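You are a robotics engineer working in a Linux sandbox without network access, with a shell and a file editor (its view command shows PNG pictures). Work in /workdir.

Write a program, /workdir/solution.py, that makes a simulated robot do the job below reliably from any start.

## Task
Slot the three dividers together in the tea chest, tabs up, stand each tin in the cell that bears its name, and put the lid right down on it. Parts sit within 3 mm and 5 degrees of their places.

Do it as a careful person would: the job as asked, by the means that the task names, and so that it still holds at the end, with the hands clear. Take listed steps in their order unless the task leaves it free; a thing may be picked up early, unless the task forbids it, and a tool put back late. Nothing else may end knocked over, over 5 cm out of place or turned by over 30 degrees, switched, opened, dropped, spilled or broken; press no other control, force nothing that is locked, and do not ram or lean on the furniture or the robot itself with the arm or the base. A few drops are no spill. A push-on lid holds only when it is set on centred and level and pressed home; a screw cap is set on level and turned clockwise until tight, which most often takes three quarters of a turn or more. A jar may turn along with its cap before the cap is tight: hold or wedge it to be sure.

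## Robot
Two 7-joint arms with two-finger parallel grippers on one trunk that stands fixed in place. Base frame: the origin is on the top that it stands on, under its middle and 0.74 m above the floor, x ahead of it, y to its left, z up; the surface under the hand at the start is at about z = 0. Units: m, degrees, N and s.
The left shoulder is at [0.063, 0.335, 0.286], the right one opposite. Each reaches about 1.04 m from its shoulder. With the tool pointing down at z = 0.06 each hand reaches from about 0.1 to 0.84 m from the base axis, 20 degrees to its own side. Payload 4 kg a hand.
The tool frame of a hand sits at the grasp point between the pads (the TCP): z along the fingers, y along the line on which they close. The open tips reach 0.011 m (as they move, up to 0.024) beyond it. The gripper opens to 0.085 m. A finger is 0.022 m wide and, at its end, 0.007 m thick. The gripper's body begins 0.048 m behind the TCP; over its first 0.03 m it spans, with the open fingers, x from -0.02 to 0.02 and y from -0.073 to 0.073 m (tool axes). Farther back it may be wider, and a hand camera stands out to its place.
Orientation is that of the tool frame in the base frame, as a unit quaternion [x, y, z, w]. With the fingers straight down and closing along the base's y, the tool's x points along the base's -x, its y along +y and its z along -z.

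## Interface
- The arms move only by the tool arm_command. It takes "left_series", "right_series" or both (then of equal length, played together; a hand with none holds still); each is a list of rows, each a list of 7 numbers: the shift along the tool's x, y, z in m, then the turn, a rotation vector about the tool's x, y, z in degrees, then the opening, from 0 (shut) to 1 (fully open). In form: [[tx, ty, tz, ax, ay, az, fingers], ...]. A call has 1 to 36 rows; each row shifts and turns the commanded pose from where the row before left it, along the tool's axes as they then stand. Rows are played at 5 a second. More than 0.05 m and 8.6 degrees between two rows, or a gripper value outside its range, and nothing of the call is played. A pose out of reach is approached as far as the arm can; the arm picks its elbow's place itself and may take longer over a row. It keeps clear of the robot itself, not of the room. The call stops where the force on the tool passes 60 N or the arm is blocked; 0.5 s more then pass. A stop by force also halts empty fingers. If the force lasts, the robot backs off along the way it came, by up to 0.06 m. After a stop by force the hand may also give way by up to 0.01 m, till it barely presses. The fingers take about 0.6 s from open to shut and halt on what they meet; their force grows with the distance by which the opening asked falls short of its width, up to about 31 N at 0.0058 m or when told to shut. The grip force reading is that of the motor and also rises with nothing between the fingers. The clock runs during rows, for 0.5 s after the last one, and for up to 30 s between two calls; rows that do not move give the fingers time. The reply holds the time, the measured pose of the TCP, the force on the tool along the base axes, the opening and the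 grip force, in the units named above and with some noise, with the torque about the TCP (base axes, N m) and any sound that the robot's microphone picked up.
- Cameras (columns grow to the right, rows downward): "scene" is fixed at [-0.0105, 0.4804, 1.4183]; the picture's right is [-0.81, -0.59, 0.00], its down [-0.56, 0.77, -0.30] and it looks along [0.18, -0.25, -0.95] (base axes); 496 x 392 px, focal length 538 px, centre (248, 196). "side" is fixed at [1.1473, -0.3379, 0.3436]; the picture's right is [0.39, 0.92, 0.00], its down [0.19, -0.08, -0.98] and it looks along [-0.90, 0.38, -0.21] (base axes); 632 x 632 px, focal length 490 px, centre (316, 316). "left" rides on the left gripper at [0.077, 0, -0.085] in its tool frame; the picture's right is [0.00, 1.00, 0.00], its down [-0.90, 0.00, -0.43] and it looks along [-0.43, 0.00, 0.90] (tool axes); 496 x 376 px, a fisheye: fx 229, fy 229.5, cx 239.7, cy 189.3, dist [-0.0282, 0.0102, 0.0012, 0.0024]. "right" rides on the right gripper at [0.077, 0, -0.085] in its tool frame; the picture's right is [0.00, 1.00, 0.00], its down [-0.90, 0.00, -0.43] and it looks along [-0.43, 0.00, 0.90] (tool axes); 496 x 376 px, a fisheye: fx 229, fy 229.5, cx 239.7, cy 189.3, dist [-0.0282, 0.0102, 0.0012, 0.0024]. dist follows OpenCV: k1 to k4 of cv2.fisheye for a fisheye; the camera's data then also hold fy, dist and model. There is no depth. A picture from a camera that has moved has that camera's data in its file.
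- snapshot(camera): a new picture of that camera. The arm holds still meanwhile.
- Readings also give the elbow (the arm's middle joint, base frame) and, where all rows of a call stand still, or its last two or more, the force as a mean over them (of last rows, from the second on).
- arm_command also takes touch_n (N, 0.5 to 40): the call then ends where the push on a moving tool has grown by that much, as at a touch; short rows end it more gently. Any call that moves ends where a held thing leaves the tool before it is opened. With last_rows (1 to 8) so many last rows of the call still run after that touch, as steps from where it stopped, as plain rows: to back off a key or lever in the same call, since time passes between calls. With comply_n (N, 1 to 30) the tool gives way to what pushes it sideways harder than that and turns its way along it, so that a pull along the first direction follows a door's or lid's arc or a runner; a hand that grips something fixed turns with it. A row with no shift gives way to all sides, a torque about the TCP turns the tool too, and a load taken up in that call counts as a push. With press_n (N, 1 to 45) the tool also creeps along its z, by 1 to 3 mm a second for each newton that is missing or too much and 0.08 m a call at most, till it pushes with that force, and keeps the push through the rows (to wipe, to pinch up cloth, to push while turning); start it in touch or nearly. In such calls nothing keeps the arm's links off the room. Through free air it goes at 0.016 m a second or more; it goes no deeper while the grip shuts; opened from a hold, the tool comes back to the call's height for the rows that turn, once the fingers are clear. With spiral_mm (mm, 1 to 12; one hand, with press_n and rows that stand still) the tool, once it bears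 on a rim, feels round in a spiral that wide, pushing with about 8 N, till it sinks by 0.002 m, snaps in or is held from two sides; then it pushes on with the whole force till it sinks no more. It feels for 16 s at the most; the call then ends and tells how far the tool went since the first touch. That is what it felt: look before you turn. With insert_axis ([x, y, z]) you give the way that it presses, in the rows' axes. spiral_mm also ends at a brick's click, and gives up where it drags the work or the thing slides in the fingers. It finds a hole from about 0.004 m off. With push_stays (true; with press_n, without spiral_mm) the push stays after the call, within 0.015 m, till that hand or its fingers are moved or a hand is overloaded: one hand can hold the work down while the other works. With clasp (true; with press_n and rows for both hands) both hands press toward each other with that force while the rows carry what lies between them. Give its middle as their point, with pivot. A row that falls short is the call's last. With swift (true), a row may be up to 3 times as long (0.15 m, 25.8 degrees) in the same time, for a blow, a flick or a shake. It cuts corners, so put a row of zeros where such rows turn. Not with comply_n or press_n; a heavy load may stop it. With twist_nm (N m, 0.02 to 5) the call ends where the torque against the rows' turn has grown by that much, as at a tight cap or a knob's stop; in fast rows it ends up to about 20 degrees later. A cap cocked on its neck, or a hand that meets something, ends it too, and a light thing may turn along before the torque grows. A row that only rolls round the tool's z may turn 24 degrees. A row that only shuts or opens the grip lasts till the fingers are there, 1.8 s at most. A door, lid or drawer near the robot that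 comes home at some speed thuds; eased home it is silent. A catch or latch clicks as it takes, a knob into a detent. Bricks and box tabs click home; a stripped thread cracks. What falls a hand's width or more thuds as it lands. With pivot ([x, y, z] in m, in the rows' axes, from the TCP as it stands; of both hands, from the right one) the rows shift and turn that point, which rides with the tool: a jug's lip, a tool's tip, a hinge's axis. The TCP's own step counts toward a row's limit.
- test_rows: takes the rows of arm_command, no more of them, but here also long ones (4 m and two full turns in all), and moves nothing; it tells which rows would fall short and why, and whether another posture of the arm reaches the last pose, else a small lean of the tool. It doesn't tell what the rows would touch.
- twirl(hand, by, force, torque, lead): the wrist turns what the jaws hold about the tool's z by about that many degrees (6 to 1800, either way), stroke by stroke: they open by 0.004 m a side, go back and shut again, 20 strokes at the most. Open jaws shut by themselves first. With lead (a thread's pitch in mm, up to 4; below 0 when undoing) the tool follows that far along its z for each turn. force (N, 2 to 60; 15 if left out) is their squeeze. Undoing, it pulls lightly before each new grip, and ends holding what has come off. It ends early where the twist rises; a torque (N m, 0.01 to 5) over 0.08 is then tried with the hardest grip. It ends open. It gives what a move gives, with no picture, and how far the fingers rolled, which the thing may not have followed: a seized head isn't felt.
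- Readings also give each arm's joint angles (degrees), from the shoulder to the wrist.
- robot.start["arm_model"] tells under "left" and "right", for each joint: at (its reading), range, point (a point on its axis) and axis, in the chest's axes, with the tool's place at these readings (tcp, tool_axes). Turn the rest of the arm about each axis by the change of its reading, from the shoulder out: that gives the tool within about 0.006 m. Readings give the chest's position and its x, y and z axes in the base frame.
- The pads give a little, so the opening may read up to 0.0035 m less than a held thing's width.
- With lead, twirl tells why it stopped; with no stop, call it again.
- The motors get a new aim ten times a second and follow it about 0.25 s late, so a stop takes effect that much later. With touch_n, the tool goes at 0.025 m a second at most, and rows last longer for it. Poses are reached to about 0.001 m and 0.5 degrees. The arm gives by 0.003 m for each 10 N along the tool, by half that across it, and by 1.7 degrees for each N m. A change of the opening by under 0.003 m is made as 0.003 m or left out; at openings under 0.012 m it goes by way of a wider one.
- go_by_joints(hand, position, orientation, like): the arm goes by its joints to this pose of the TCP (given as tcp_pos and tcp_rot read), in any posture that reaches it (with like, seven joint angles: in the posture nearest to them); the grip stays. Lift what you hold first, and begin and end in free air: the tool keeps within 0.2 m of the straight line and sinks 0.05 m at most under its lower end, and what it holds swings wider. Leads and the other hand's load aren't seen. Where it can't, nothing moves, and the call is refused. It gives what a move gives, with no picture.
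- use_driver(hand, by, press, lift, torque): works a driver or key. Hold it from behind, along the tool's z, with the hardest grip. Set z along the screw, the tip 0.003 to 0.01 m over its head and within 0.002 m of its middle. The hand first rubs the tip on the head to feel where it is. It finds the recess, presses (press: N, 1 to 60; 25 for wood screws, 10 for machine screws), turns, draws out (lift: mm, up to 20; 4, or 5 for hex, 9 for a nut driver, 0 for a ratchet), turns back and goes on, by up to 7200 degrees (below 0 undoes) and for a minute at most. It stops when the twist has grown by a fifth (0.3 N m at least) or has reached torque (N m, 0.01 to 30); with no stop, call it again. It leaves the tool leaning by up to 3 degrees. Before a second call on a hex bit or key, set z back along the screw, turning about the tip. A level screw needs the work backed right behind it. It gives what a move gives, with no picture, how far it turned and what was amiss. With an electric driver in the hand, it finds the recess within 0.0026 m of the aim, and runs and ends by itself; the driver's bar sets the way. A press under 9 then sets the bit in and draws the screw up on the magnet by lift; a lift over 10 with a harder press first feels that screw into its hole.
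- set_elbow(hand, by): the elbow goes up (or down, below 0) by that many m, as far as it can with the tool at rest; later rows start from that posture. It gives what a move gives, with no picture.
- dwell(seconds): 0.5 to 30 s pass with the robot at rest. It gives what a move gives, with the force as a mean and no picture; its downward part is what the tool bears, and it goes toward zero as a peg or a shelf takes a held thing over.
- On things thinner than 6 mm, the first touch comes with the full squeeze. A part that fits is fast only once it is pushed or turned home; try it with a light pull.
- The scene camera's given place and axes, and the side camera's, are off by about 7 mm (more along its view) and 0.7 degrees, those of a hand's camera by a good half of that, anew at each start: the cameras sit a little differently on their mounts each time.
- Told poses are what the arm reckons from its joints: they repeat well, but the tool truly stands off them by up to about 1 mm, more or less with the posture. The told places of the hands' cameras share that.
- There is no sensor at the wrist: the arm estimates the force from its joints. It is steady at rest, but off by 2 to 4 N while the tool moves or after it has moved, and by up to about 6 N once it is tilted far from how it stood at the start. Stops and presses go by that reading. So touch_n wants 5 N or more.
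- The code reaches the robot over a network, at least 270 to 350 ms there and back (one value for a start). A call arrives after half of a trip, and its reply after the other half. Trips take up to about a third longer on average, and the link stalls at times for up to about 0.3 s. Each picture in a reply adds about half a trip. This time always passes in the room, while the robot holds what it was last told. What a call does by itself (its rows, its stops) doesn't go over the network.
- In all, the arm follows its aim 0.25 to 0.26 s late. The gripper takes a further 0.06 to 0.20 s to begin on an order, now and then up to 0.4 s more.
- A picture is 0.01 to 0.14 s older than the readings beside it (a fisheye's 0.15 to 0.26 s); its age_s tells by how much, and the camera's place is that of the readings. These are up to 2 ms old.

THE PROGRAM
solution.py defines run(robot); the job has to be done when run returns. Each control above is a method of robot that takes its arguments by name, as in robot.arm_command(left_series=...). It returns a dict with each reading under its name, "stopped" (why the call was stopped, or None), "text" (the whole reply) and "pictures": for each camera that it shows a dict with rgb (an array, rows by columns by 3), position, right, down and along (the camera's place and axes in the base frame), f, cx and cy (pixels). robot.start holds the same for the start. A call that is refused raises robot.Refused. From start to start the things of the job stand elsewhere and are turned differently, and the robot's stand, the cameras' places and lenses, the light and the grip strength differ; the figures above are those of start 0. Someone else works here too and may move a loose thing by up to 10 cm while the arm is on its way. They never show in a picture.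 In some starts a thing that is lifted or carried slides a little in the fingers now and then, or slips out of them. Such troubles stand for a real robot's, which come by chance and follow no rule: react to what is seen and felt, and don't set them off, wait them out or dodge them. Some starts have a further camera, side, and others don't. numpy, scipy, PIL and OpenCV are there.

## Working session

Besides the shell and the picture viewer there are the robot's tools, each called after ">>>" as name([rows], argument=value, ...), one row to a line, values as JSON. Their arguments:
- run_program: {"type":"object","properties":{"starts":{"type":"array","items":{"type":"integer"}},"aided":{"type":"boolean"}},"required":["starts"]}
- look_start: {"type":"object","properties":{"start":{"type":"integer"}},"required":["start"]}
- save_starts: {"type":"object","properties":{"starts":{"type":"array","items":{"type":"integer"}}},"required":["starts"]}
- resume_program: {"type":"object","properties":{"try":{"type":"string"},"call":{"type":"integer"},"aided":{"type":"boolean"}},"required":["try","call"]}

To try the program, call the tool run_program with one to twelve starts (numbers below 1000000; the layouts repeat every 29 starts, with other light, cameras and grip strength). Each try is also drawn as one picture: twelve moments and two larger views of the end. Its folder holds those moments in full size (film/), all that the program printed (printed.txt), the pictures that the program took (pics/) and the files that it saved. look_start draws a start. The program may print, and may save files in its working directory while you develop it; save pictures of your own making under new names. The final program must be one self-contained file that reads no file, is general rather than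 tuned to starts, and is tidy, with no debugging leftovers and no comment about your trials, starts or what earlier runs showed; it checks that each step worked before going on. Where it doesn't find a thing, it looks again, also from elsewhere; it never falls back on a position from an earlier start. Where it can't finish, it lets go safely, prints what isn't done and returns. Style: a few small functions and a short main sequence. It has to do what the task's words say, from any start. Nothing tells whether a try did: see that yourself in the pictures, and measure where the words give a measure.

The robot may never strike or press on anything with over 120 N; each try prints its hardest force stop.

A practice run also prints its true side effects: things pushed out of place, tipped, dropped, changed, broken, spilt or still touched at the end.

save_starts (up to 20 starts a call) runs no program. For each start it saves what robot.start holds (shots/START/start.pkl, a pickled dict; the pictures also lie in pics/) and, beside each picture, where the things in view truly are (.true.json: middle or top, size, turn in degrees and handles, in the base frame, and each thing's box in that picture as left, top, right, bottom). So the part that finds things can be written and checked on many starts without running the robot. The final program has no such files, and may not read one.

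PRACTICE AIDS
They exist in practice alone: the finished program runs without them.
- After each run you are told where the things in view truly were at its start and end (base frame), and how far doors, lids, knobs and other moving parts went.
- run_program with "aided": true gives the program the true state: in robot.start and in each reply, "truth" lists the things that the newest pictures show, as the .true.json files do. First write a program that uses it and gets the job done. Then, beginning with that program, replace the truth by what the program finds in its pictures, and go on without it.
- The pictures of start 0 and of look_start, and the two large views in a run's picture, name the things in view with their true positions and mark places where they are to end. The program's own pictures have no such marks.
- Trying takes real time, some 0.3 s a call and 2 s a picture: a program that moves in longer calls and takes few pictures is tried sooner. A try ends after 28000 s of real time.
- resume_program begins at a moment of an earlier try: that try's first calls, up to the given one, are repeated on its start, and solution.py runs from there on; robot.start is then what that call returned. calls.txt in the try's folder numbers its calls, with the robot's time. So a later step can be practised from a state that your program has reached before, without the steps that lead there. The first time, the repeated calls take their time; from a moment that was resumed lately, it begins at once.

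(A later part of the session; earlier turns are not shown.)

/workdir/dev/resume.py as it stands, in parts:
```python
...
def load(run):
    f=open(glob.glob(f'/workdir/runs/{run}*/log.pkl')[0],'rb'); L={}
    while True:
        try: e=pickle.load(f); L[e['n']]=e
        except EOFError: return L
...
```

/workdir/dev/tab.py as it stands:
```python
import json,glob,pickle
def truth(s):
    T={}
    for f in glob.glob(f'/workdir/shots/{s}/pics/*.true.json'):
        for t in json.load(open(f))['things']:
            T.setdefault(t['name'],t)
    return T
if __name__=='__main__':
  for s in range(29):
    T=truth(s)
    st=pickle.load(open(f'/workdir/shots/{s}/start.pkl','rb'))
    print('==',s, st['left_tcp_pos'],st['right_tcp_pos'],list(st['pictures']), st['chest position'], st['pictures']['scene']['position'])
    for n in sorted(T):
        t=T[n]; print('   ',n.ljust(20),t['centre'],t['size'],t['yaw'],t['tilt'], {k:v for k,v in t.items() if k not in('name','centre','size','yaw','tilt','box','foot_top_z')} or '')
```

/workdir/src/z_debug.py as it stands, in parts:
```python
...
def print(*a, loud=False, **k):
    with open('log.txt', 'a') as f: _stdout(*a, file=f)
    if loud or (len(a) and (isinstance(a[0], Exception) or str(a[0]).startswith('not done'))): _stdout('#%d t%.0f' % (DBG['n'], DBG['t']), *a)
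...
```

```bash
cd /workdir; cat src/c_sight.py
```

```text
# ---------------------------------------------------------------- sight

CAMERA_IN_TOOL = pose((77, 0, -85), (0, -25.41, 0)) @ pose(turn=(0, 0, 90))


def likeness(light, colour):
    """How much each pixel looks like the colour, in any shade."""
    seen, own = np.log(light + 0.02), np.log(np.float32(colour) + 0.02)
    shade = (seen - own).mean(-1)
    off, hue = seen - own - shade[..., None], own - own.mean()
    along = dot(off, unit(hue))
    return np.exp(-0.5 * ((shade / 0.45) ** 2 + (along / (0.08 + 0.3 * norm(hue))) ** 2
                          + (dot(off, off) - along ** 2) / (0.07 + 0.05 * norm(hue)) ** 2))


class Picture:
    """A picture in linear light with the table white, and the camera that took it."""

    def __init__(self, shot, hand):
        self.told = pose(1000 * np.asarray(shot["position"]))
        self.told[:3, :3] = Rotation.from_matrix(np.transpose([shot["right"], shot["down"], shot["along"]])).as_matrix()
        self.focal = np.array([shot["f"], shot["fy"]])
        self.centre, self.dist = np.array([shot["cx"], shot["cy"]]), shot["dist"]
        light = ((np.asarray(shot["rgb"], np.float32)[..., :3] / 255 + 0.055) / 1.055) ** 2.4
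        grey = light.min(2)
        low, high = np.percentile(grey, (70, 90))
        self.light = light / light[(grey >= low) & (grey <= high)].mean(0)
        self.hand, self.tool = hand, self.told @ inv(CAMERA_IN_TOOL)
        self.fingers = [gripper(hand.width, self.tool), gripper(hand.other.width, hand.other.pose)]
        self.loads = [copy(each.load) for each in (hand, hand.other) if each.load]
        for load in self.loads:
            load.put(load.pose)

    @property
    def camera(self):
        return self.told @ self.hand.mount

    def radius(self, angle):
        return angle * np.polyval([*self.dist[::-1], 1], angle ** 2)

    def project(self, points, camera=None):
        seen = carry(inv(self.camera if camera is None else camera), points)
        angle = np.arctan2(norm(seen[..., :2], axis=-1), seen[..., 2])
        return unit(seen[..., :2]) * self.radius(angle)[..., None] * self.focal + self.centre

    def rays(self, pixels):
        flat, angles = (pixels - self.centre) / self.focal, np.linspace(0, 1.4, 1000)
        angle = np.interp(norm(flat, axis=-1), self.radius(angles), angles)[:, None]
        return np.hstack([unit(flat) * np.sin(angle), np.cos(angle)]) @ self.camera[:3, :3].T

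    def shows(self, pixels):
        inside = ((pixels > 4) & (pixels < np.array(self.light.shape[1::-1]) - 5)).all(-1)
        return inside & (norm(pixels - self.centre, axis=-1) < 232)

    def clearness(self, points):
        """How well the points show: large, from above and not behind a gripper or its load."""
        eye = self.camera[:3, 3]
        worth = self.shows(self.project(points)) * unit(points - eye)[..., 2] ** 4 * self.focal[0] / norm(points - eye, axis=-1)
        for cover in self.fingers + self.loads:
            worth[worth > 0] *= np.isinf(cover.hit(eye, points[worth > 0] - eye)[0])
        return worth

    @cached_property
    def paints(self):
        """How likely every other pixel is to show each paint; the tins may glare."""
        light = cv2.GaussianBlur(self.light, (3, 3), 0.7)[::2, ::2]
        alike = np.stack([likeness(light, colour) * (name != "vague") for name, colour in PAINTS.items()], -1)
        for name in CELLS:
            alike[..., PAINT[name]] += 0.4 * likeness(light, np.add(PAINTS[name], 0.22))
        return alike / (alike.sum(-1, keepdims=True) + 0.02)

    def paints_at(self, points):
        column, row = np.round(self.project(points) / 2).astype(int).T
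        return self.paints[row, column]

    @cached_property
    def detail(self):
        """The picture's fine contrast, which does not depend on the lighting."""
        grey = np.log(self.light.mean(2) + 0.02)
        return np.tanh((cv2.GaussianBlur(grey, None, 1) - cv2.GaussianBlur(grey, None, 2.5)) / 0.08)

    def sample(self, pixels):
        flat = pixels.reshape(len(pixels), -1, 2).astype(np.float32)
        return cv2.remap(self.light, flat, None, cv2.INTER_CUBIC).clip(0).reshape(*pixels.shape[:-1], 3)


def outline(picture, group, others, spacing=4):
    """Where the group's edges should show: points, the way across them and the change of colour."""
    eye, points, lines = picture.camera[:3, 3], [], []
    for thing in group:
        corner, first, second = thing.edges(spacing)
        line = np.cross(first, second)
        across = unit(np.cross(line, corner - carry(inv(thing.pose), eye)))
        across *= np.sign(dot(across, first + second))[:, None]
        against_background = dot(across, first) * dot(across, second) > 0
        bulge = np.where(against_background[:, None], across, unit(first + second))
        rounding = thing.rounding * (abs(corner[:, 2:] - FLOOR) > 0.5)
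        points.append(carry(thing.pose, corner + rounding * (bulge - first - second)))
        lines.append(carry(thing.pose, corner + line) - carry(thing.pose, corner))
        points[-1] = np.stack([points[-1], carry(thing.pose, corner)])
    (points, corners), lines = np.hstack(points), np.vstack(lines)
    pixels, distance = picture.project(corners), norm(corners - eye, axis=1)
    tangent = picture.project(corners + lines) - pixels
    everything = group + others + picture.fingers
    keep = picture.shows(pixels) & (norm(tangent, axis=1) * distance > 0.3 * picture.focal[0])
    keep[keep] = first_hit(everything, eye, unit(corners[keep] - eye))[0] > distance[keep] - 0.5
    points, pixels, normal = points[keep], pixels[keep], unit(tangent[keep])[:, ::-1] * (1, -1)
    beside = pixels + np.array([-2.5, -0.3, 0.3, 2.5])[:, None, None] * normal
    _, paint, top = first_hit(everything, eye, picture.rays(beside.reshape(-1, 2)))
    tone = np.sqrt(COLOURS[paint] * np.where(paint >= PAINT["mint"], 0.75, np.where(top, 1, 0.5))[:, None]).reshape(4, -1, 3)
    change = tone[2] - tone[1]
    keep = ((paint.reshape(4, -1) != PAINT["vague"]).all(0) & (norm(change, axis=1) > 0.15)
            & (tone[0] == tone[1]).all(1) & (tone[2] == tone[3]).all(1))
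    return points[keep], normal[keep], unit(change[keep])


def find_edges(picture, points, normal, change, reach):
    """The edge of the right colours within reach of each point: its pixel, and whether there is one."""
    offsets = np.arange(-reach - 1.25, reach + 1.3, 0.25)
    pixels, tangent = picture.project(points), normal[:, ::-1] * (1, -1)
    light = picture.sample(pixels[:, None, None] + offsets[:, None, None] * normal[:, None, None]
                           + np.arange(-2, 3)[:, None] * tangent[:, None, None]).mean(2)
    rise, offsets = light[:, 8:] - light[:, :-8], offsets[4:-4]
    tone = np.sqrt((light[:, 8:] + light[:, :-8]).mean(1, keepdims=True) / 2 + 0.01)
    slope = dot(rise / tone, change[:, None])
    before, peak, after = slope[:, :-2], slope[:, 1:-1], slope[:, 2:]
    merit = (peak >= before) * (peak > after) * (peak > 0.07) * np.sqrt(abs(peak)) / (1 + (offsets[1:-1] / reach) ** 2)
    best = np.arange(len(points)), merit.argmax(1)
    before, peak, after = before[best], peak[best], after[best]
    offset = offsets[1:-1][best[1]] + 0.125 * (before - after) / np.minimum(before - 2 * peak + after, -1e-9)
    return pixels + offset[:, None] * normal, merit[best] > 0


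def fit(pictures, group, others, give, about=None, calibrate=False, reaches=(5, 3, 2)):
    """Move group[0] onto the edges seen, by about `give` (mm, degrees) in the axes of `about`.

    With calibrate the camera's place on the hand is found too. Returns the share of edges that match.
    """
    thing, hand = group[0], pictures[0].hand
    first, mount = thing.pose, hand.mount
    about = first if about is None else about
    give = np.r_[give, [5, 5, 5, 0.6, 0.6, 0.6] if calibrate else np.zeros(6)]
    free, change = np.nonzero(give)[0], np.zeros(12)

    def moved(change):
        return about @ pose(change[:3], change[3:6]) @ inv(about)

    def misses(change):
        shifted, fix = moved(change), pose(change[6:9], change[9:])
        return np.concatenate([dot(picture.project(carry(shifted, points), camera @ fix) - pixels, normal)
                               for picture, camera, points, pixels, normal in matches])

    cameras = [picture.camera for picture in pictures]
    for reach in reaches:
        matches, expected = [], 0
        for picture, camera in zip(pictures, cameras):
            points, normal, colours = outline(picture, group, others)
            expected += len(points)
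            if len(points):
                pixels, seen = find_edges(picture, points, normal, colours, reach)
                matches.append((picture, camera, carry(inv(moved(change)), points[seen]), pixels[seen], normal[seen]))
        if expected < 20:
            return 0.0
        for _ in range(6):
            miss = misses(change)
            slopes = np.transpose([(misses(change + 0.01 * np.eye(12)[i]) - miss) / 0.01 for i in free])
            weighted = slopes.T / (0.4 ** 2 * (1 + (4 * miss / reach) ** 2))
            change[free] -= np.linalg.solve(weighted @ slopes + np.diag(give[free] ** -2.0),
                                            weighted @ miss + change[free] / give[free] ** 2)
        thing.put(moved(change) @ first, thing.holder)
        if calibrate:
            hand.mount = mount @ pose(change[6:9], change[9:])
    return (abs(misses(change)) < 0.8).sum() / expected


def search(picture, group, others, span, turns, about=None):
    """Move group[0] to where its edges show best: by up to span and one of the turns, in the plane of `about`."""
    thing, first = group[0], group[0].pose
    about = first if about is None else about
    steps = np.arange(-span, span + 1, 2.5)
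    shifts = np.array(list(product(steps, steps))) @ about[:3, :2].T
    best = -np.inf, first
    for turn in turns:
        thing.put(about @ upright(yaw=turn) @ inv(about) @ first, thing.holder)
        points, normal, change = outline(picture, group, others, spacing=thing.high.max() / 10)
        if len(points) > 10:
            pixels = picture.project(points + shifts[:, None])
            rise = np.sqrt(picture.sample(pixels + 2.5 * normal)) - np.sqrt(picture.sample(pixels - 2.5 * normal))
            score = (np.clip(dot(rise, change) / 0.3, -0.3, 1) * picture.shows(pixels)).sum(1) / (len(points) + 10)
            score -= 0.03 * (norm(shifts, axis=1) / (span + 1) + abs(turn) / (max(turns) + 1))
            if score.max() > best[0]:
                best = score.max(), pose(shifts[score.argmax()]) @ thing.pose
    thing.put(best[1], thing.holder)


def sameness(before, now, part):
    """How much a held part looks as it did before in its hand's picture: near 1 unless it has slid."""
    pixels = np.stack(np.meshgrid(*(np.arange(0, size, 2) for size in now.light.shape[1::-1])), -1)
    eye, rays = now.camera[:3, 3], now.rays(pixels.reshape(-1, 2))
    seen = (part.hit(eye, rays)[0] < first_hit(now.fingers, eye, rays)[0]).reshape(pixels.shape[:2]) & now.shows(pixels)
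    inner = cv2.erode(np.uint8(seen), np.ones((3, 3))) > 0
    return unit(before.detail[::2, ::2][inner]) @ unit(now.detail[::2, ::2][inner])


GRID = 4
TABLE = np.stack(np.meshgrid(np.arange(-60, 720, GRID), np.arange(-780, 780, GRID), [0.0], indexing="ij"), -1)[:, :, 0]


def top_view(pictures):
    """How likely each spot of the table is to show each paint, going by the clearest pictures."""
    points = TABLE + (0, 0, 25)
    total, weights = np.zeros((*points.shape[:2], len(PAINTS)), np.float32), np.full(points.shape[:2], 1e-6)
    for picture in pictures:
        weight = picture.clearness(points) ** 2
        seen = weight > 0
        total[seen] += weight[seen, None] * picture.paints_at(points[seen])
        weights += weight
    return total / np.float32(weights[..., None])


def likely_places(view, group, others, count=4):
    """Poses where the group's colours show in a top view, with table around; the best first, with scores."""
    thing = group[0]
    half = int(norm(thing.high.max(0)[:2]) / GRID) + 12
    steps, size = np.arange(-half, half + 1) * GRID, (2 * half + 1,) * 2
    thing.put(np.eye(4))
    reach, paint, _ = first_hit(group, np.array([0, 0, 1e6]), unit(np.array(list(product(steps, steps, [-1e6])))))
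    thing.put(None)
    body, paint = np.uint8(np.isfinite(reach)).reshape(size), paint.reshape(size)
    around = cv2.dilate(body, np.ones((15, 15))) - cv2.dilate(body, np.ones((5, 5)))

    def share(mask, number, yaw):
        mask = cv2.warpAffine(np.float32(mask), cv2.getRotationMatrix2D((half, half), float(yaw), 1), size)
        return cv2.filter2D(view[..., number], -1, mask, borderType=cv2.BORDER_CONSTANT)

    masks = {p: (paint == p) / (paint == p).sum() - around / around.sum() for p in set(paint[body > 0]) - {PAINT["vague"]}}
    yaws = np.arange(0, 360 // len(thing.flips), 9)
    scores = [np.mean([share(mask, p, yaw) for p, mask in masks.items()], axis=0)
              * share(around / around.sum(), PAINT["table"], yaw).clip(max=0.4) / 0.4 for yaw in yaws]
    score, yaw = np.max(scores, axis=0), yaws[np.argmax(scores, axis=0)]
    for other in others:
        own = carry(inv(other.pose), TABLE)[..., :2]
        score[((own > other.low.min(0)[:2] - 12) & (own < other.high.max(0)[:2] + 12)).all(-1)] = 0
    score[norm(TABLE, axis=-1) < 95] = 0
    places = []
    for _ in range(count):
        spot = np.unravel_index(score.argmax(), score.shape)
        places.append((upright(*TABLE[spot], yaw[spot]), score[spot]))
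        score[norm(TABLE - TABLE[spot], axis=-1) < 50] = 0
    return places
```

```bash
cd /workdir; cat src/d_arms.py src/e_bench.py
```

```text
# ---------------------------------------------------------------- the arms

UPPER_ARM, FOREARM, WRIST = 420.8, 314.3, 309.5    # the wrist lies that far behind the TCP
CLEAR = 100                                        # above everything that stands on the table
# Balls (x, y, z, radius) that cover the hand and its camera, and rods (end, end, radius) that cover the trunk.
BALLS = np.array([(0, 0, -5, 30), (0, 42, -55, 28), (0, -42, -55, 28), (80, 0, -93, 30), (0, 0, -95, 44),
                  *((0, 0, z, 48) for z in (-150, -205, -260, -310))], float)
TRUNK = [((0, 0, 0), (0, 0, 10), 60), ((-110, 0, 105), (45, 0, 105), 36), ((0, 0, 130), (-100, 0, 580), 30)]


def gap_to_rods(points, radii, rods):
    """For each set of balls, its least distance from the rods."""
    starts, ends, thick = (np.array(column, float) for column in zip(*rods))
    offsets, spans = points[..., None, :] - starts, ends - starts
    along = np.clip(dot(offsets, spans) / (dot(spans, spans) + 1e-9), 0, 1)
    return ((norm(offsets - along[..., None] * spans, axis=-1) - thick).min(-1) - radii).min(-1)


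def eased(rows):
    """Shares of a way that needs so many rows at full pace, with a gentle start and end."""
    count = int(rows) + 3
    pace = np.minimum(np.minimum(np.arange(count) + 0.5, np.arange(count)[::-1] + 0.5) / 2, 1)
    return np.cumsum(pace) / pace.sum()


def line(start, goal, pace=30):
    change = step(start, goal)
    return [start @ pose(share * change[:3], share * change[3:])
            for share in eased(max(norm(change[:3]) / pace, norm(change[3:]) / min(pace / 2, 7)))]


class Hand:
    def __init__(self, robot, side):
        self.robot, self.side, self.reading = robot, side, robot.start
        foot = np.multiply(robot.start["arm_model"][side]["point"][0], (1, 1, 0))
        self.shoulder = 1000 * (foot + robot.start["chest position"])
        self.sign = np.sign(self.shoulder[1])
        self.rest = pointing_down(400, 500 * self.sign, 270, 25 * self.sign)
        self.pose, self.opening, self.mount = self.told(), 85, np.eye(4)
        self.other = self.load = self.load_picture = self.calibrated = None

    def read(self, name):
        return np.array(self.reading[f"{self.side}_{name}"])

    @property
    def width(self):
        return 1000 * self.read("width")

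    def told(self):
        return pose(1000 * self.read("tcp_pos"), Rotation.from_quat(self.read("tcp_rot")).as_rotvec(degrees=True))

    def posture(self, tools):
        """Elbow, wrist and joint angles for each tool pose, with the elbow on top."""
        def corner(a, b, opposite):
            return np.arccos(np.clip((a * a + b * b - opposite ** 2) / (2 * a * b), -1, 1))

        wrist = tools[:, :3, 3] - WRIST * tools[:, :3, 2]
        (x, y, z), far = (wrist - self.shoulder).T, norm(wrist - self.shoulder, axis=1)
        heading, tilt = np.arctan2(y, x), np.arccos(z / far) - corner(UPPER_ARM, far, FOREARM)
        bend = np.pi - corner(UPPER_ARM, FOREARM, far)
        elbow = self.shoulder + Rotation.from_euler("ZY", np.c_[heading, tilt]).apply([0, 0, UPPER_ARM])
        forearm = Rotation.from_euler("ZY", np.c_[heading, tilt + bend])
        twist, nod, roll = (forearm.inv() * Rotation.from_matrix(tools[:, :3, :3])).as_euler("ZYZ").T
        angles = np.c_[-self.sign * heading, tilt, 0 * tilt, bend, self.sign * twist, nod, self.sign * (roll - np.pi)]
        return elbow, wrist, wrap(np.degrees(angles))

    def rods(self):
        """Rods that cover this arm as it stands; the first is its pillar."""
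        elbow, balls = 1000 * self.read("elbow"), carry(self.pose, BALLS[:, :3])
        return [(self.shoulder * (1, 1, 0), self.shoulder, 48), (self.shoulder, elbow, 55), (elbow, balls[-1], 50),
                *zip(balls, balls, BALLS[:, 3])]

    def room(self, tools, load=None):
        """How much room each tool pose leaves the joints, the arm and a load (points): 0 is none, 1 is plenty."""
        elbow, wrist, angles = self.posture(tools)
        far, balls = norm(wrist - self.shoulder, axis=1), carry(tools, BALLS[:, :3])
        links = np.stack([self.shoulder + share * (elbow - self.shoulder) for share in (0.5, 0.75, 1)]
                         + [elbow + share * (wrist - elbow) for share in (0.33, 0.66)], 1)
        beside = TRUNK + self.other.rods()
        around = beside + self.rods()[:1]
        rooms = [(far - 243) / 25, (734 - far) / 40, (115 - abs(angles[:, 4])) / 30, (angles[:, 5] - 8) / 10,
                 (115 - angles[:, 5]) / 10, (172 - abs(angles[:, 6])) / 40, (wrist[:, 0] + 100) / 50,
                 (gap_to_rods(balls, BALLS[:, 3], around) - 5) / 35, (gap_to_rods(links, 50, beside) - 10) / 60,
                 (gap_to_rods(balls, BALLS[:, 3], self.other.rods()[1:]) - 20) / 50,
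                 ((balls[:, 3:, 2] - BALLS[3:, 3]).min(1) - 50) / (CLEAR - 50)]
        if load is not None:
            rooms.append(gap_to_rods(carry(tools, load), 0, around) / 20)
        return np.min(rooms, axis=0).clip(max=1)

    def polar(self, tool):
        """A tool pose as the wrist's range and heading, the TCP's height, and the hand's yaw from there and tilt."""
        x, y, _ = tool[:3, 3] - WRIST * tool[:3, 2] - self.shoulder
        heading, yaw = np.degrees(np.arctan2([y, tool[0, 1]], [x, -tool[1, 1]]))
        return np.r_[np.hypot(x, y), heading, tool[2, 3], wrap(yaw - heading), step(pointing_down(0, 0, 0, yaw), tool)[3:]]

    def arc(self, start, goal, bulge, shares):
        """Tool poses on a swing about the shoulder, on which the wrist never winds up."""
        tools, first, last = [], self.polar(start), self.polar(goal)
        for share in shares:
            far, heading, height, yaw, *tilt = first + share * (last - first)
            tool = pointing_down(0, 0, height, heading + yaw) @ pose(turn=tilt)
            outward = upright(yaw=heading)[:2, 0] * (far + bulge * np.sin(np.pi * share))
            tool[:2, 3] = self.shoulder[:2] + outward + WRIST * tool[:2, 2]
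            tools.append(tool)
        return np.array(tools)

    def way(self, start, goal, load=None):
        """The room on the best way over everything from start to goal, and its (start, goal, bulge)."""
        points = np.array([(0, 0, TIP + 6)]) if load is None else load
        ends = [raised(end, max(0, CLEAR - carry(end, points)[:, 2].min())) for end in (start, goal)]
        best = -np.inf, None
        for bulge in (0, 60, -60, 130, 200):
            rooms = self.room(self.arc(*ends, bulge, np.linspace(0, 1, 17)), load)
            room = rooms[1:-1].min()
            if room > best[0]:
                best = room, (*ends, bulge)
            if room >= rooms[[0, -1]].min():
                break
        return best

    def follow(self, tools, **options):
        """Play rows through the poses. Returns whether the last one was reached."""
        for first in range(0, len(tools), 36):
            batch, before = [self.pose, *tools[first:first + 36]], self.told()
            rows = [[*map(float, step(a, b) / (1000, 1000, 1000, 1, 1, 1)), self.opening / 85]
                    for a, b in zip(batch, batch[1:])]
            self.reading = self.robot.arm_command(**{self.side + "_series": rows}, **options)
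            reached = self.pose @ inv(before) @ self.told()
            arrived = not self.reading["stopped"] and near(reached, batch[-1], 6, 2.5)
            self.pose = batch[-1] if arrived else reached
            self.check_load()
            if not arrived:
                return False
        return True

    def check_load(self):
        if self.load and self.width < self.load.width / 2:
            part, self.load = self.load, None
            part.put(None)
            raise Trouble(f"the {part.name} slipped out of the fingers")

    def move(self, goal, pace=30, **options):
        return self.follow(line(self.pose, goal, pace) + [goal], **options)

    def lift(self, by):
        return self.move(raised(self.pose, by), pace=12)

    def set_opening(self, opening):
        self.opening = opening
        self.follow([self.pose] * 2)

    def jump(self, goal):
        self.reading = self.robot.go_by_joints(
            hand=self.side, position=(goal[:3, 3] / 1000).tolist(), like=self.posture(goal[None])[2][0].tolist(),
            orientation=Rotation.from_matrix(goal[:3, :3]).as_quat().tolist())
        self.pose = self.told()

    def load_points(self):
        return None if self.load is None else carry(self.load.local, self.load.edges(25)[0])

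    def travel(self, goal):
        """Go up, over everything and down to the goal."""
        room, (start, end, bulge) = self.way(self.pose, goal, self.load_points())
        trial = self.arc(start, end, bulge, np.linspace(0, 1, 21))
        steps = np.array([step(a, b) for a, b in zip(trial, trial[1:])])
        rows = 20 * max(norm(steps[:, :3], axis=1).max() / 40, norm(steps[:, 3:], axis=1).max() / 7.5)
        tools = [] if near(self.pose, start, 0.1, 1) else line(self.pose, start, 15)
        tools += list(self.arc(start, end, bulge, eased(rows)))
        tools += [] if near(end, goal, 0.1, 1) else line(end, goal, 15)
        if room < -0.2 or not self.follow(tools + [goal]):
            raise Trouble(f"the {self.side} hand did not get through")

    def park(self):
        if not near(self.pose, self.rest, 8, 3):
            self.opening = 0 if self.load else 85
            try:
                self.travel(self.rest)
            except Trouble:
                self.lift(max(0, 200 - self.pose[2, 3]))
                self.jump(self.rest)

    def look(self):
        picture = Picture(self.robot.snapshot(camera=self.side)["pictures"][self.side], self)
        self.pose = picture.tool
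        return picture


def best_option(options, hopes, merit):
    """The option of the greatest merit; hopes are upper bounds of the merits, which have to be above 0."""
    best, most = None, 0
    for i in np.argsort(-np.asarray(hopes), kind="stable"):
        if hopes[i] <= most + 0.01:
            break
        value = min(hopes[i], merit(*options[i]))
        if value > most:
            best, most = options[i], value
    if best is None:
        raise Trouble("there is no room for the hands")
    return best


def finger_room(tool, opening, things):
    points = gripper(opening, tool).edges(5)[0]
    points = carry(tool, points[points[:, 2] > -15])
    return min([1.0] + [(thing.gap(points) - 0.5) / 4 for thing in things
                        if norm(thing.pose[:2, 3] - tool[:2, 3]) < 80 + norm(thing.high.max(0)[:2])])


def choose_grip(hands, part, goals, others):
    """The hand, the grip and the goal with the most room for taking the part there; upright hands are preferred."""
    options, hopes = [], []
    ease = 1 - np.degrees(np.arccos(-(part.pose @ part.grips)[:, 2, 2].clip(-1, 1))) / 100
    for hand, goal in product(hands, goals):
        rooms = [hand.room(raised(place @ part.grips, up)) for place in (part.pose, goal) for up in (0, CLEAR)]
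        options += [(hand, grip, goal, share) for grip, share in zip(part.grips, ease)]
        hopes += list(np.min(rooms, axis=0) * ease)

    def merit(hand, grip, goal, share):
        start, end, load = part.pose @ grip, goal @ grip, carry(inv(grip), part.edges(25)[0])
        return share * min(finger_room(start, part.width + 16, others), finger_room(end, part.width + 8, others),
                           hand.way(hand.pose, start)[0], hand.way(start, end, load)[0])

    return best_option(options, hopes, merit)[:3]


def eye_at(target, bearing, slope, distance):
    return carry(upright(*target, bearing) @ pose(turn=(0, -slope, 0)), np.array([distance, 0, 0]))


def choose_view(hand, target, views, distance):
    """A tool pose from which the hand sees the target; views maps (bearing, slope) to their worth."""
    options = []
    for ((bearing, slope), worth), turn, lean in product(views.items(), range(0, 360, 20), (0, 15, 30)):
        tool = upright(yaw=bearing) @ pose(turn=(0, lean, 0)) @ pointing_down(0, 0, 0, turn)
        tool[:3, 3] = eye_at(target, bearing, slope, distance) - carry(tool, CAMERA_IN_TOOL[:3, 3])
        sight = unit(carry(inv(tool @ CAMERA_IN_TOOL), target))
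        if -0.42 < sight[1] < -0.05 and sight[2] > 0.8 and tool[2, 3] > CLEAR + TIP:
            options.append((tool, worth * sight[2]))
    tools, worths = map(np.array, zip(*options))
    return best_option(options, hand.room(tools) * worths, lambda tool, worth: worth * hand.way(hand.pose, tool)[0])[0]


# ---------------------------------------------------------------- knowing where things are

SEEN = 0.5                                               # the share of a thing's edges that has to match
VIEWS = (250, 560, 80), (170, 160, 0), (460, 140, 0)     # x, y and yaw from which the left hand sees its half


class Bench:
    """The robot's hands, and the things as last seen."""

    def __init__(self, robot):
        self.robot, self.hands = robot, (Hand(robot, "left"), Hand(robot, "right"))
        self.hands[0].other, self.hands[1].other = self.hands[::-1]
        self.chest = Thing("chest", chest_boxes(), symmetric=False)
        self.stand = Thing("stand", stand_boxes(), symmetric=False)
        self.parts, self.surveys = make_parts(), 0
        for divider, slot in zip(self.parts, (0, -45, 45)):
            divider.holder, divider.local = self.stand, upright(0, slot, 6)

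    def others(self, *things):
        return [thing for thing in (self.chest, self.stand, *self.parts) if thing not in things and thing.pose is not None]

    def split(self, thing):
        """The thing with all that it holds, and the other things."""
        group = [thing] + [part for part in self.parts if part.holder is thing]
        return group, self.others(*group)

    def park(self):
        for hand in sorted(self.hands, key=lambda hand: hand.load is not None):
            hand.park()

    def survey(self):
        """Pictures of the whole table, each time from somewhat different places."""
        shift, turn = ((0, 0), (45, -25), (-20, 20))[self.surveys % 3]
        self.surveys, pictures = self.surveys + 1, []
        self.park()
        for hand in self.hands:
            for x, y, yaw in VIEWS:
                hand.travel(pointing_down(x + shift, y * hand.sign, 270, (yaw + turn) * hand.sign))
                pictures.append(hand.look())
            hand.park()
        return pictures

    def look_at(self, spot):
        """A close picture of a spot, by the nearest free hand."""
        hand = min(self.hands, key=lambda hand: (hand.load is not None, norm(spot - hand.shoulder)))
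        hand.other.park()
        hand.travel(choose_view(hand, spot + (0, 0, 30), dict.fromkeys(product(range(0, 360, 45), [78]), 1), 230))
        return hand.look()

    def measure(self, thing, picture, span=15, turns=range(-6, 7, 3)):
        """Fit a thing that stands on the table to a picture. Returns the share of its edges that match."""
        thing.put(levelled(thing.pose))
        search(picture, *self.split(thing), span, turns)
        return fit([picture], *self.split(thing), (3, 3, 0.5, 0.15, 0.15, 3))

    def find(self, thing, pictures):
        """Search the whole table for a thing: its colours propose places and its edges decide."""
        squarish = thing.high.max() < 70
        turns, guesses = range(-90, 91, 10) if squarish else range(-20, 21, 5), []
        places = likely_places(top_view(pictures), *self.split(thing))
        for (place, score), flip in product(places, (0, 180)[:3 - len(thing.flips)]):
            if score > places[0][1] / 2:
                thing.put(place @ upright(yaw=flip))
                picture = max(pictures, key=lambda picture: picture.clearness(carry(place, thing.edges(25)[0])).mean())
                share = self.measure(thing, picture, 25, turns)
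                guesses.append(((share + 0.1) * score, share, thing.pose))
        for _, share, place in sorted(guesses, key=lambda guess: -guess[0])[:3]:
            thing.put(place)
            with suppress(Trouble):
                if share > SEEN or self.measure(thing, self.look_at(place[:3, 3]), 25, turns) > SEEN:
                    return
        thing.put(None)

    def take_stock(self):
        """Find everything anew that stands on the table."""
        pictures = self.survey()
        things = [thing for thing in (self.chest, self.parts[-1], self.stand, *self.parts[3:-1]) if thing.holder is None]
        for thing in things:
            thing.put(None)
        for thing in things:
            if thing is not self.stand or any(part.holder is thing for part in self.parts):
                self.find(thing, pictures)
            if self.chest.pose is None:
                raise Trouble("the chest was not found")
            for hand in self.hands:
                if not hand.calibrated:
                    self.calibrate(hand)

    def calibrate(self, hand):
        """Find how the hand's camera really sits, from several views of the chest."""
        x, y = self.chest.pose[:2, 3]
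        heading, pictures = np.degrees(np.arctan2(y - hand.shoulder[1], x - hand.shoulder[0])), []
        hand.other.park()
        for turn, ahead, height in (-80, 0, 130), (0, -30, 160), (80, 50, 130), (80, -30, 130):
            hand.travel(pointing_down(x + ahead, y, height, heading + turn * hand.sign))
            pictures.append(hand.look())
        hand.mount = np.eye(4)
        self.measure(self.chest, pictures[1], 25)
        self.chest.put(levelled(self.chest.pose))
        share = fit(pictures, *self.split(self.chest), (10, 10, 0, 0, 0, 3), calibrate=True, reaches=(14, 9, 5, 3, 2))
        hand.calibrated = share > 0.75
        if not hand.calibrated:
            hand.mount = np.eye(4)
            raise Trouble(f"the {hand.side} camera's views of the chest disagree")

    def measure_load(self, hand, pictures):
        """Fit the held part, which may have slid between the pads, to the pictures; the last one shows it best."""
        part, fits = hand.load, []
        first, pads = part.pose, hand.pose @ pose((0, 0, TIP - 8), (90, 0, 0))
        for span, turns in (0, [0]), (5, range(-6, 7, 2)), (15, range(-24, 25, 3)):
            part.put(first, hand)
            search(pictures[-1], [part], self.others(part), span, turns, pads)
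            share = fit(pictures, [part], self.others(part), (3, 3, 0.5, 0.5, 1, 3), pads)
            fits.append((share - span / 150, part.pose))
        share, place = max(fits, key=lambda entry: entry[0])
        part.put(place, hand)
        return share
```

```bash
cd /workdir; cat src/f_job.py src/z_debug.py; cat dev/lib.py dev/resume.py
```

```text
# ---------------------------------------------------------------- the job

def goals_of(part, holder, home):
    return [holder.pose @ home @ upright(yaw=flip) for flip in part.flips]


def misfit(part, goal):
    """How far the part's underside is from where the goal has it: sideways, and the least and most in height."""
    corners = np.array(list(product(*zip(part.low.min(0)[:2], part.high.max(0)[:2]), [0])))
    off = carry(inv(goal) @ part.pose, corners) - corners
    return abs(off[:, :2]).max(), off[:, 2].min(), off[:, 2].max()


def is_home(bench, part):
    if part.holder is not bench.chest or part.pose is None:
        return False
    return any(sideways < 4.5 and highest < 2.5
               for sideways, _, highest in (misfit(part, goal) for goal in goals_of(part, bench.chest, part.home)))


def pick_up(bench, part):
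    """Measure the part from close by, grip it and lift it."""
    if part.pose is None:
        raise Trouble(f"the {part.name} was not found")
    base = part.holder or part
    bench.park()
    hand, grip, _ = choose_grip(bench.hands, part, goals_of(part, bench.chest, part.home), bench.others(part))
    planned, hand.opening = part.pose, part.width + 16
    hand.travel(raised(part.pose @ grip, 55))
    picture = hand.look()
    if bench.measure(base, picture, 20, range(-12, 13, 3)) < SEEN or not near(planned, part.pose, 25, 15):
        raise Trouble(f"the {base.name} is not where it was")
    if base is not part:
        fit([picture], [part], bench.others(part), (3, 0.5, 0, 0, 0, 0.5))
    hand.move(raised(part.pose @ grip, 35))
    if not hand.move(part.pose @ grip, pace=4, touch_n=8):
        raise Trouble(f"something is in the way of the {part.name}")
    hand.set_opening(0)
    if abs(hand.width - part.width) > 3.5:
        raise Trouble(f"the grip missed the {part.name}")
    hand.load_picture = hand.look()
    fit([hand.load_picture], [part], bench.others(part), (0.5, 0.5, 0, 0, 0, 1.5))
    hand.load = part
    part.put(part.pose, hand)
    if not hand.lift(45):
        raise Trouble(f"the {part.name} did not come up")


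def watch(bench, hand):
    """Bring the other hand's camera to where it sees the held part from the side, before bare table if it can."""
    points = carry(hand.load.pose, hand.load.edges(8)[0])
    target, views = points.mean(0) - (0, 0, 30), {}
    across = np.degrees(np.arctan2(hand.pose[1, 1], hand.pose[0, 1]))
    for side, off, slope in product((0, 180), range(-48, 49, 16), (35, 45)):
        eye = eye_at(target, across + side + off, slope, 270)
        bare = np.isinf(first_hit(bench.others(hand.load), eye, unit(points - eye))[0]).mean()
        views[across + side + off, slope] = np.cos(np.radians(off)) * (0.3 + 0.7 * bare)
    hand.other.travel(choose_view(hand.other, target, views, 270))


def look_before(bench, hand, doubt):
    """Measure the chest under the held part; the other hand helps with the lid, and where the part may have slid."""
    part, chest, own = hand.load, bench.chest, hand.look()
    if part.kind != "lid" and bench.measure(chest, own) < SEEN:
        raise Trouble("the chest is not where it was")
    if part.kind != "lid" and not doubt and sameness(hand.load_picture, own, part) > 0.6:
        return
    if near(hand.other.pose, hand.other.rest, 8, 3):
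        watch(bench, hand)
    side, place = hand.other.look(), chest.pose
    if bench.measure(chest, side) < SEEN:
        raise Trouble("the chest is not where it was")
    if part.kind == "lid":
        bench.measure_load(hand, [own])
        share = fit([side], [part], bench.others(part), (2, 2, 1, 0.3, 0.3, 1))
    else:
        side.told = place @ inv(chest.pose) @ side.told
        chest.put(place)
        share = bench.measure_load(hand, [own, side])
    if share < 0.4:
        raise Trouble(f"the {part.name} is not seen in the hand")
    hand.load_picture = own


def set_in(bench, hand):
    """Line the held part up over its home and lower it till it is felt to stand; where it is caught, try again."""
    part, caught = hand.load, False
    goal = max(goals_of(part, bench.chest, part.home), key=lambda goal: min(
        hand.room((goal @ inv(part.local))[None])[0], finger_room(goal @ inv(part.local), part.width + 8, bench.others(part))))
    home = inv(bench.chest.pose) @ goal
    above = raised(part.entry[0], 15)

    def tool(place):
        return bench.chest.pose @ home @ place @ inv(part.local)

    hand.travel(tool(above))
    for _ in range(7):
        look_before(bench, hand, caught)
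        if not near(hand.pose, tool(above), 7, 3):
            hand.move(tool(above), pace=5, touch_n=8)
            continue
        way = [hand.pose, *map(tool, part.entry), tool(upright(z=3))]
        rows = [row for start, end in zip(way, way[1:]) for row in line(start, end, 3.5)]
        free = hand.follow(rows + line(way[-1], tool(upright(z=-4)), 1), touch_n=6)
        _, lowest, highest = misfit(part, bench.chest.pose @ home)
        if not free and highest < 2:
            return
        caught = True
        hand.lift(above[2, 3] - lowest)
    raise Trouble(f"the {part.name} does not go in")


def let_go(hand, holder):
    part, hand.load = hand.load, None
    part.put(part.pose, holder)
    hand.set_opening(part.width + 9)
    hand.lift(55)


def install(bench, part):
    if part.holder not in bench.hands:
        pick_up(bench, part)
    hand = part.holder
    set_in(bench, hand)
    seated = inv(bench.chest.pose) @ part.pose
    if part.kind == "lid":
        hand.follow([hand.pose] * 10, press_n=14)
    let_go(hand, bench.chest)
    part.local = upright(z=part.home[2, 3]) @ levelled(seated)
    picture = hand.look()
    if part.kind != "lid":
        bench.measure(bench.chest, picture)
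    share = fit([picture], [part], bench.others(part), (1, 1, 0.5, 0.3, 0.3, 1))
    if share < 0.0 or not is_home(bench, part):
        raise Trouble(f"the {part.name} is not in its place")


def run(robot):
    bench, troubles = Bench(robot), 0
    for hand in bench.hands:
        hand.jump(hand.rest)
    while troubles < 4:
        try:
            bench.take_stock()
            for part in bench.parts:
                if not is_home(bench, part):
                    install(bench, part)
            break
        except Trouble as trouble:
            print(trouble)
            troubles += 1
    bench.park()
    print("not done:", [part.name for part in bench.parts if not is_home(bench, part)])


# ================================================================ DEBUG (practice builds only)
import pickle, time, traceback
np.set_printoptions(precision=2, suppress=True, linewidth=200)
_stdout = print
def print(*a, loud=False, **k):
    with open('log.txt', 'a') as f: _stdout(*a, file=f)
    if loud or (len(a) and (isinstance(a[0], Exception) or str(a[0]).startswith('not done'))): _stdout('#%d t%.0f' % (DBG['n'], DBG['t']), *a)
DBG = dict(n=0, bench=None, log=[], truth={}, t=0)
def _v(T): return None if T is None else step(np.eye(4), T)
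def _state():
    b = DBG['bench']
    hold = lambda h: None if h is None else getattr(h, 'name', None) or h.side
    return dict(things={t.name: (hold(t.holder), None if t.local is None else t.local.copy()) for t in (b.chest, b.stand, *b.parts)},
                hands={h.side: (h.pose.copy(), h.mount.copy(), float(h.width), h.load and h.load.name, dict((k, v) for k, v in h.reading.items() if k not in ('pictures', 'truth', 'arm_model'))) for h in b.hands})
class _Robot:
    def __init__(s, robot): s.r = robot; s.start = robot.start; s.Refused = robot.Refused
    def __getattr__(s, name):
        def call(**kw):
            DBG['n'] += 1
            r = getattr(s.r, name)(**kw)
            DBG['t'] = r.get('t', DBG['t'])
            for t in r.get('truth') or []: DBG['truth'][t['name']] = t
            if name == 'snapshot':
                p = dict(r['pictures'][kw['camera']]); p['rgb'] = cv2.imencode('.png', np.asarray(p['rgb']))[1]
                with open('log.pkl', 'ab') as f: pickle.dump(dict(n=DBG['n'], cam=kw['camera'], shot=p, truth=r.get('truth'), **_state()), f)
                print(f"#{DBG['n']} snap {kw['camera']}")
            else:
                k = kw.get('hand') or ('left' if 'left_series' in kw else 'right')
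                ex = [l for l in r['text'].split('\n') if not l.startswith(('t:', 'left_', 'right_', 'chest', k + ' joints allow'))]
                print(f"#{DBG['n']} t{r['t']:.0f} {k[0].upper()} {name[:3]} {len(kw.get(k + '_series', []))}", np.round(1e3 * np.array(r[k + '_tcp_pos']), 1), 'F', r[k + '_contact_force'],
                      'w%.1f' % (1e3 * r[k + '_width']), 'q', np.round(r[k + '_joint angles']).astype(int), {a: b for a, b in kw.items() if a.endswith('_n')} or '', ('!! ' + ' '.join(ex)[:230]) if ex else '')
            return r
        return call
def _wrap(owner, name, after):
    f = owner[name] if isinstance(owner, dict) else getattr(owner, name)
    def g(*a, **k):
        t0 = time.process_time()
        try: r = f(*a, **k)
        except Trouble as e:
            if not getattr(e, 'told', 0): print('   TROUBLE in', name, e); e.told = 1
            raise
        m = after(r, *a, **k)
        if m: print('   ', name, *m, '(%.1fs)' % (time.process_time() - t0))
        return r
    if isinstance(owner, dict): owner[name] = g
    else: setattr(owner, name, g)
def _tr(thing):
    t = DBG['truth'].get({'chest': 'tea chest', 'stand': 'divider stand', 'lid': 'tea chest lid'}.get(thing.name, thing.name))
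    return '' if t is None else 'true %s z%s yaw %s tilt %s' % (np.round(1e3 * np.array(t['centre'][:2])), round(1e3 * t['foot_top_z'][0]), t['yaw'], t['tilt'])
_init = Bench.__init__
def _init2(s, robot): _init(s, robot); DBG['bench'] = s
Bench.__init__ = _init2
_wrap(Bench, 'measure', lambda r, b, t, p, span=15, *a, **k: span != 25 and (t.name, '%.2f' % r, _v(t.pose), _tr(t)))
_wrap(Bench, 'find', lambda r, b, t, *a, **k: (t.name, _v(t.pose), _tr(t)))
_wrap(Bench, 'calibrate', lambda r, b, h: (h.side, _v(h.mount), _v(b.chest.pose), _tr(b.chest)))
_wrap(Bench, 'measure_load', lambda r, b, h, *a, **k: (h.load.name, '%.2f' % r, 'in hand', _v(inv(DBG['grip']) @ inv(h.load.local)), _tr(h.load)))
def _grip(r, hands, part, *a):
    DBG['grip'] = r[1]; return part.name, r[0].side, r[0].polar(part.pose @ r[1]), '->', r[0].polar(r[2] @ r[1])
_wrap(globals(), 'choose_grip', _grip)
_wrap(globals(), 'misfit', lambda r, p, g: __import__('sys')._getframe(2).f_code.co_name == 'set_in' and (np.array(r), step(g, p.pose)))
_wrap(globals(), 'is_home', lambda r, b, p: __import__('sys')._getframe(2).f_code.co_name == 'install' and (p.name, r, p.holder is b.chest and _v(inv(p.home) @ p.local), _tr(p)))
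_wrap(globals(), 'sameness', lambda r, *a: ('%.2f' % r,))
_wrap(globals(), 'fit', lambda r, p, g, *a, **k: __import__('sys')._getframe(2).f_code.co_name not in ('measure', 'measure_load') and (g[0].name, '%.2f' % r, _v(g[0].pose), _tr(g[0])))
for _n in 'pick_up', 'set_in', 'install': _wrap(globals(), _n, lambda r, *a, **k: ('done',))
_run = run
def run(robot):
    try: _run(_Robot(robot))
    except Exception: print(traceback.format_exc()[-900:], loud=True)
import sys,pickle,time,glob
sys.path.insert(0,'/workdir/dev')
for f in sorted(glob.glob('/workdir/src/[a-y]_*.py')): exec(compile(open(f).read(),f,'exec'))
from tab import truth
np.set_printoptions(precision=2,suppress=True,linewidth=170)
class Far: width=85; pose=upright(0,0,5000); load=None
class FakeHand:
    def __init__(s,width=85): s.width=width; s.mount=np.eye(4); s.pose=None; s.other=Far
class FakeRobot:
    def __init__(s,n): s.start=pickle.load(open(f'/workdir/shots/{n}/start.pkl','rb'))
def make():
    T=dict(chest=Thing('tea chest',chest_boxes(),symmetric=False),stand=Thing('divider stand',stand_boxes(),symmetric=False))
    T.update(zip(['twin','long','middle',*CELLS,'lid'],make_parts())); T['lid'].name='tea chest lid'
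    for n,y in(('long',-45),('twin',0),('middle',45)): T[n].holder=T['stand']; T[n].local=upright(0,y,6)
    return T
def true_pose(t):
    return upright(t['centre'][0]*1e3,t['centre'][1]*1e3,t['foot_top_z'][0]*1e3,t['yaw']+(90 if 'stand' in t['name'] else 0))
def show(pic,group,others=(),sc=2):
    im=(np.clip(pic.light*.55,0,1)**(1/2.2)*255).astype(np.uint8)[...,::-1]; im=cv2.resize(im,None,fx=sc,fy=sc,interpolation=cv2.INTER_CUBIC)
    D=lambda P,c:[cv2.circle(im,tuple(np.round((p+.5)*sc-.5).astype(int).tolist()),1,c,-1) for p in P if abs(p).max()<1e4]
    if group:
        P,n,c=outline(pic,list(group),list(others))
        if len(P):
            q,ok=find_edges(pic,P,n,c,2); px=pic.project(P); good=ok&(norm(q-px,axis=1)<.8)
            D(px[good],(0,255,0)); D(px[~good],(0,0,255))
    return im
from resume import load
MODEL=pickle.load(open('/workdir/shots/0/start.pkl','rb'))['arm_model']
class LogRobot:
    def __init__(s,e): s.start=dict(e['hands']['left'][4],arm_model=MODEL)
def restore(e,b=None,things=True):
    b=b or Bench(LogRobot(e)); by={t.name:t for t in (b.chest,b.stand,*b.parts)}; by.update({h.side:h for h in b.hands})
    if things:
        for n,(h,l) in e['things'].items(): by[n].holder=by.get(h); by[n].local=l
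    for h in b.hands:
        h.pose,h.mount,w,ld,h.reading=e['hands'][h.side]; h.load=by.get(ld); h.opening=0 if ld else min(85,w)
    return b,by
def picture(e,b):
    by={h.side:h for h in b.hands}
    for h in b.hands: h.pose,_,w,ld,h.reading=e['hands'][h.side]
    shot=dict(e['shot'],rgb=cv2.imdecode(e['shot']['rgb'],cv2.IMREAD_UNCHANGED))
    p=Picture(shot,by.get(e['cam']))
    if p.hand: p.hand.pose=p.tool
    return p
NAME={'chest':'tea chest','stand':'divider stand','lid':'tea chest lid'}
def truths(L):
    T={}
    for e in L.values():
        for t in e['truth'] or []: T[t['name']]=t
    return T
"""resume.py RUN N EXPERIMENT.py : practice build that restores the bench as it was just before snapshot N"""
import sys,pickle,base64,glob
def load(run):
    f=open(glob.glob(f'/workdir/runs/{run}*/log.pkl')[0],'rb'); L={}
    while True:
        try: e=pickle.load(f); L[e['n']]=e
        except EOFError: return L
if __name__=='__main__':
    e=load(sys.argv[1])[int(sys.argv[2])]
    st=dict(things=e['things'],hands=e['hands'],model=pickle.load(open('/workdir/shots/0/start.pkl','rb'))['arm_model'],n=e['n']-1)
    src=''.join(open(f).read() for f in sorted(glob.glob('/workdir/src/[a-z]_*.py')))
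    src+=f'''
import base64
_ST=pickle.loads(base64.b64decode({base64.b64encode(pickle.dumps(st))!r}))
def _restore(robot):
    robot.start=dict(_ST['hands']['left'][4],**robot.start); robot.start['arm_model']=_ST['model']; DBG['n']=_ST['n']
    b=Bench(robot); by={{t.name:t for t in (b.chest,b.stand,*b.parts)}}; by.update({{h.side:h for h in b.hands}})
    for n,(h,l) in _ST['things'].items(): by[n].holder=by.get(h); by[n].local=l
    for h in b.hands:
        h.pose,h.mount,w,load,h.reading=_ST['hands'][h.side]; h.load=by.get(load); h.opening=0 if load else min(85,w); h.calibrated=True
        if load: DBG['grip']=inv(h.load.local)
    return b,by
def _run(robot):
    experiment(*_restore(robot))
'''+open(sys.argv[3]).read()
    open('/workdir/solution.py','w').write(src); print('resume at call',e['n']-1)
```

```bash
cd /workdir; cat dev/see.py; cat dev/after.py; ls runs | tail -12; grep -n "slipped\|stopped\|!!" runs/011_start3/log.txt | tail -8 | cut -c1-330; grep -n "slipped\|!!" runs/011_start5/log.txt | tail -5 | cut -c1-330;  grep -n -B3 "slipped" runs/010_start*/log.txt runs/011_start0/log.txt | cut -c1-330; python - <<'E'
import sys; sys.path.insert(0,'dev')
from lib import *
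L=load('011_start14'); ks=sorted(L); print(ks)
ims=[cv2.imdecode(L[k]['shot']['rgb'],1)[...,::-1] for k in (ks[-5],ks[-4],ks[-9],ks[-1])]
cv2.imwrite('pics/m.png',cv2.resize(np.vstack([np.hstack(ims[:2]),np.hstack(ims[2:])]),None,fx=1.3,fy=1.3,interpolation=cv2.INTER_CUBIC))
E
```

```text
"""see.py RUN thing n1 n2 ... : pictures with the believed outline (state at next snapshot if '+')"""
exec(open('/workdir/dev/lib.py').read())
L=load(sys.argv[1]); ims=[]; K=sorted(L)
for a in sys.argv[3:]:
    n=int(a.rstrip('+')); e=L[n]; b,by=restore(e); pic=picture(e,b)
    if a.endswith('+'):
        i=K.index(n)+1
        while K[i]==K[i-1]+1 and i+1<len(K): i+=1
        b2,by2=restore(L[K[i]])
        for t in (b.chest,b.stand,*b.parts):
            h,l=L[K[i]]['things'][t.name]; t.holder=by.get(h); t.local=l
    t=[v for k,v in by.items() if k.startswith(sys.argv[2])]
    g,o=b.split(t[0]) if t else ([],[])
    im=show(pic,g,o); cv2.putText(im,a,(10,30),0,1,(0,255,255),2); ims.append(im)
if len(ims)>1 and len(ims)%2: ims.append(ims[0]*0)
cv2.imwrite('/workdir/pics/m.png',ims[0] if len(ims)==1 else np.vstack([np.hstack(ims[i:i+2]) for i in range(0,len(ims),2)]))
import re,sys
t=open(sys.argv[1]).read().split('\n'); last=None
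for l in t:
    m=re.match(r'#(\d+) snap',l)
    if m: last=m.group(1)
    if 'is_home' in l: print(last,end=' ')
009_start45
009_start50
009_start55
009_start56
010_start0
010_start14
010_start3
010_start5
011_start0
011_start14
011_start3
011_start5
65:#45 t149 L arm 6 [251.  -13.5  65.5] F [0.4, -0.1, 1.9] w4.8 q [ 49  34 -17 115  17  34 -88] {'touch_n': 6} !! stopped in row 4 (left hand): the force on the tool changed by as much as was asked; the commanded pose now lies on the row's line, as far along as the tool got
92:#59 t188 L arm 36 [285.5 -47.9  82.4] F [-2.1, 0.0, 1.5] w4.8 q [ 35  40 -37 105  34  46 -10] {'touch_n': 6} !! stopped in row 29 (left hand): the force on the tool changed by as much as was asked; the commanded pose now lies on the row's line, as far along as the tool got
102:#65 t207 L arm 4 [285.1 -47.9  65.6] F [-1.7, 0.0, 0.5] w4.8 q [ 37  42 -34 106  35  43 -11] {'touch_n': 6} !! stopped in row 3 (left hand): the force on the tool changed by as much as was asked; the commanded pose now lies on the row's line, as far along as the tool got
124:#77 t235 L arm 7 [317.  193.6 106. ] F [-1.2, -0.2, 1.4] w0.0 q [  9  20 -24 131  16  32 -46]  !! stopped in row 6 (left hand): the held thing left the tool; the commanded pose is now the measured one
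125:   TROUBLE in pick_up the middle tab divider slipped out of the fingers
126:the middle tab divider slipped out of the fingers
99:#64 t223 L arm 5 [306.7 -28.6  64.7] F [0.7, -2.0, 2.7] w4.7 q [ 36  40 -29 107  29  41  12] {'touch_n': 6} !! stopped in row 4 (left hand): the force on the tool changed by as much as was asked; the commanded pose now lies on the row's line, as far along as the tool got
121:#76 t256 L arm 7 [ 326.3 -274.7  106.4] F [1.2, -1.8, 0.5] w0.0 q [ 62  59 -11  48  10  74 -62]  !! stopped in row 7 (left hand): the held thing left the tool; the commanded pose is now the measured one
122:   TROUBLE in pick_up the middle tab divider slipped out of the fingers
123:the middle tab divider slipped out of the fingers
191:#120 t406 R arm 17 [ 184.9 -581.5  218. ] F [-0.1, -2.8, 1.0] w85.1 q [-176  -21  -90  120  -24   62   86]  !! right hand out of reach, approached as far as the arm can: row 9 (row 9: joint 1 at its end (1 is at the shoulder); short by 0.026 m and 1.0 degrees)
runs/010_start5/log.txt-245-#129 t370 L arm 18 [214.7 159.3 269.2] F [0.1, -0.4, -0.4] w16.0 q [ 27  -8 -18 121  -3  67 -63]  
runs/010_start5/log.txt-246-#130 snap left
runs/010_start5/log.txt-247-#131 t373 L arm 12 [504.5 139.4 272.1] F [-1.3, -0.5, 1.8] w0.0 q [ 17  26 -10  80   5  74 -47]  !! heard: thud stopped in row 12 (left hand): the held thing left the tool; the commanded pose is now the measured one
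runs/010_start5/log.txt:248:the lemon tin slipped out of the fingers
--
runs/011_start0/log.txt-156-#94 t305 L arm 7 [448.3 256.2 117.4] F [-0.5, -1.2, -3.0] w16.0 q [  3  27 -11 112   7  42 -22]  
runs/011_start0/log.txt-157-    pick_up done (0.5s)
runs/011_start0/log.txt-158-#95 t308 L arm 26 [389.7 118.9 172.4] F [-0.4, 1.4, 0.7] w0.0 q [ 15  22 -23 108  12  52  -8]  !! heard: thud stopped in row 13 (left hand): the held thing left the tool; the commanded pose is now the measured one
runs/011_start0/log.txt:159:   TROUBLE in set_in the lemon tin slipped out of the fingers
runs/011_start0/log.txt:160:the lemon tin slipped out of the fingers
[4, 6, 8, 11, 13, 15, 18, 20, 22, 24, 27, 29, 31, 33, 36, 40, 43, 45, 50, 54, 58, 61, 65, 68, 72, 75, 79, 82, 86, 89, 91, 95, 99, 103, 106, 110, 112, 116, 120, 124, 127, 131, 134, 138, 141, 145, 147, 151, 155, 159, 162, 166, 168, 172, 176, 180, 183, 187, 190, 194, 197, 199, 204]
```

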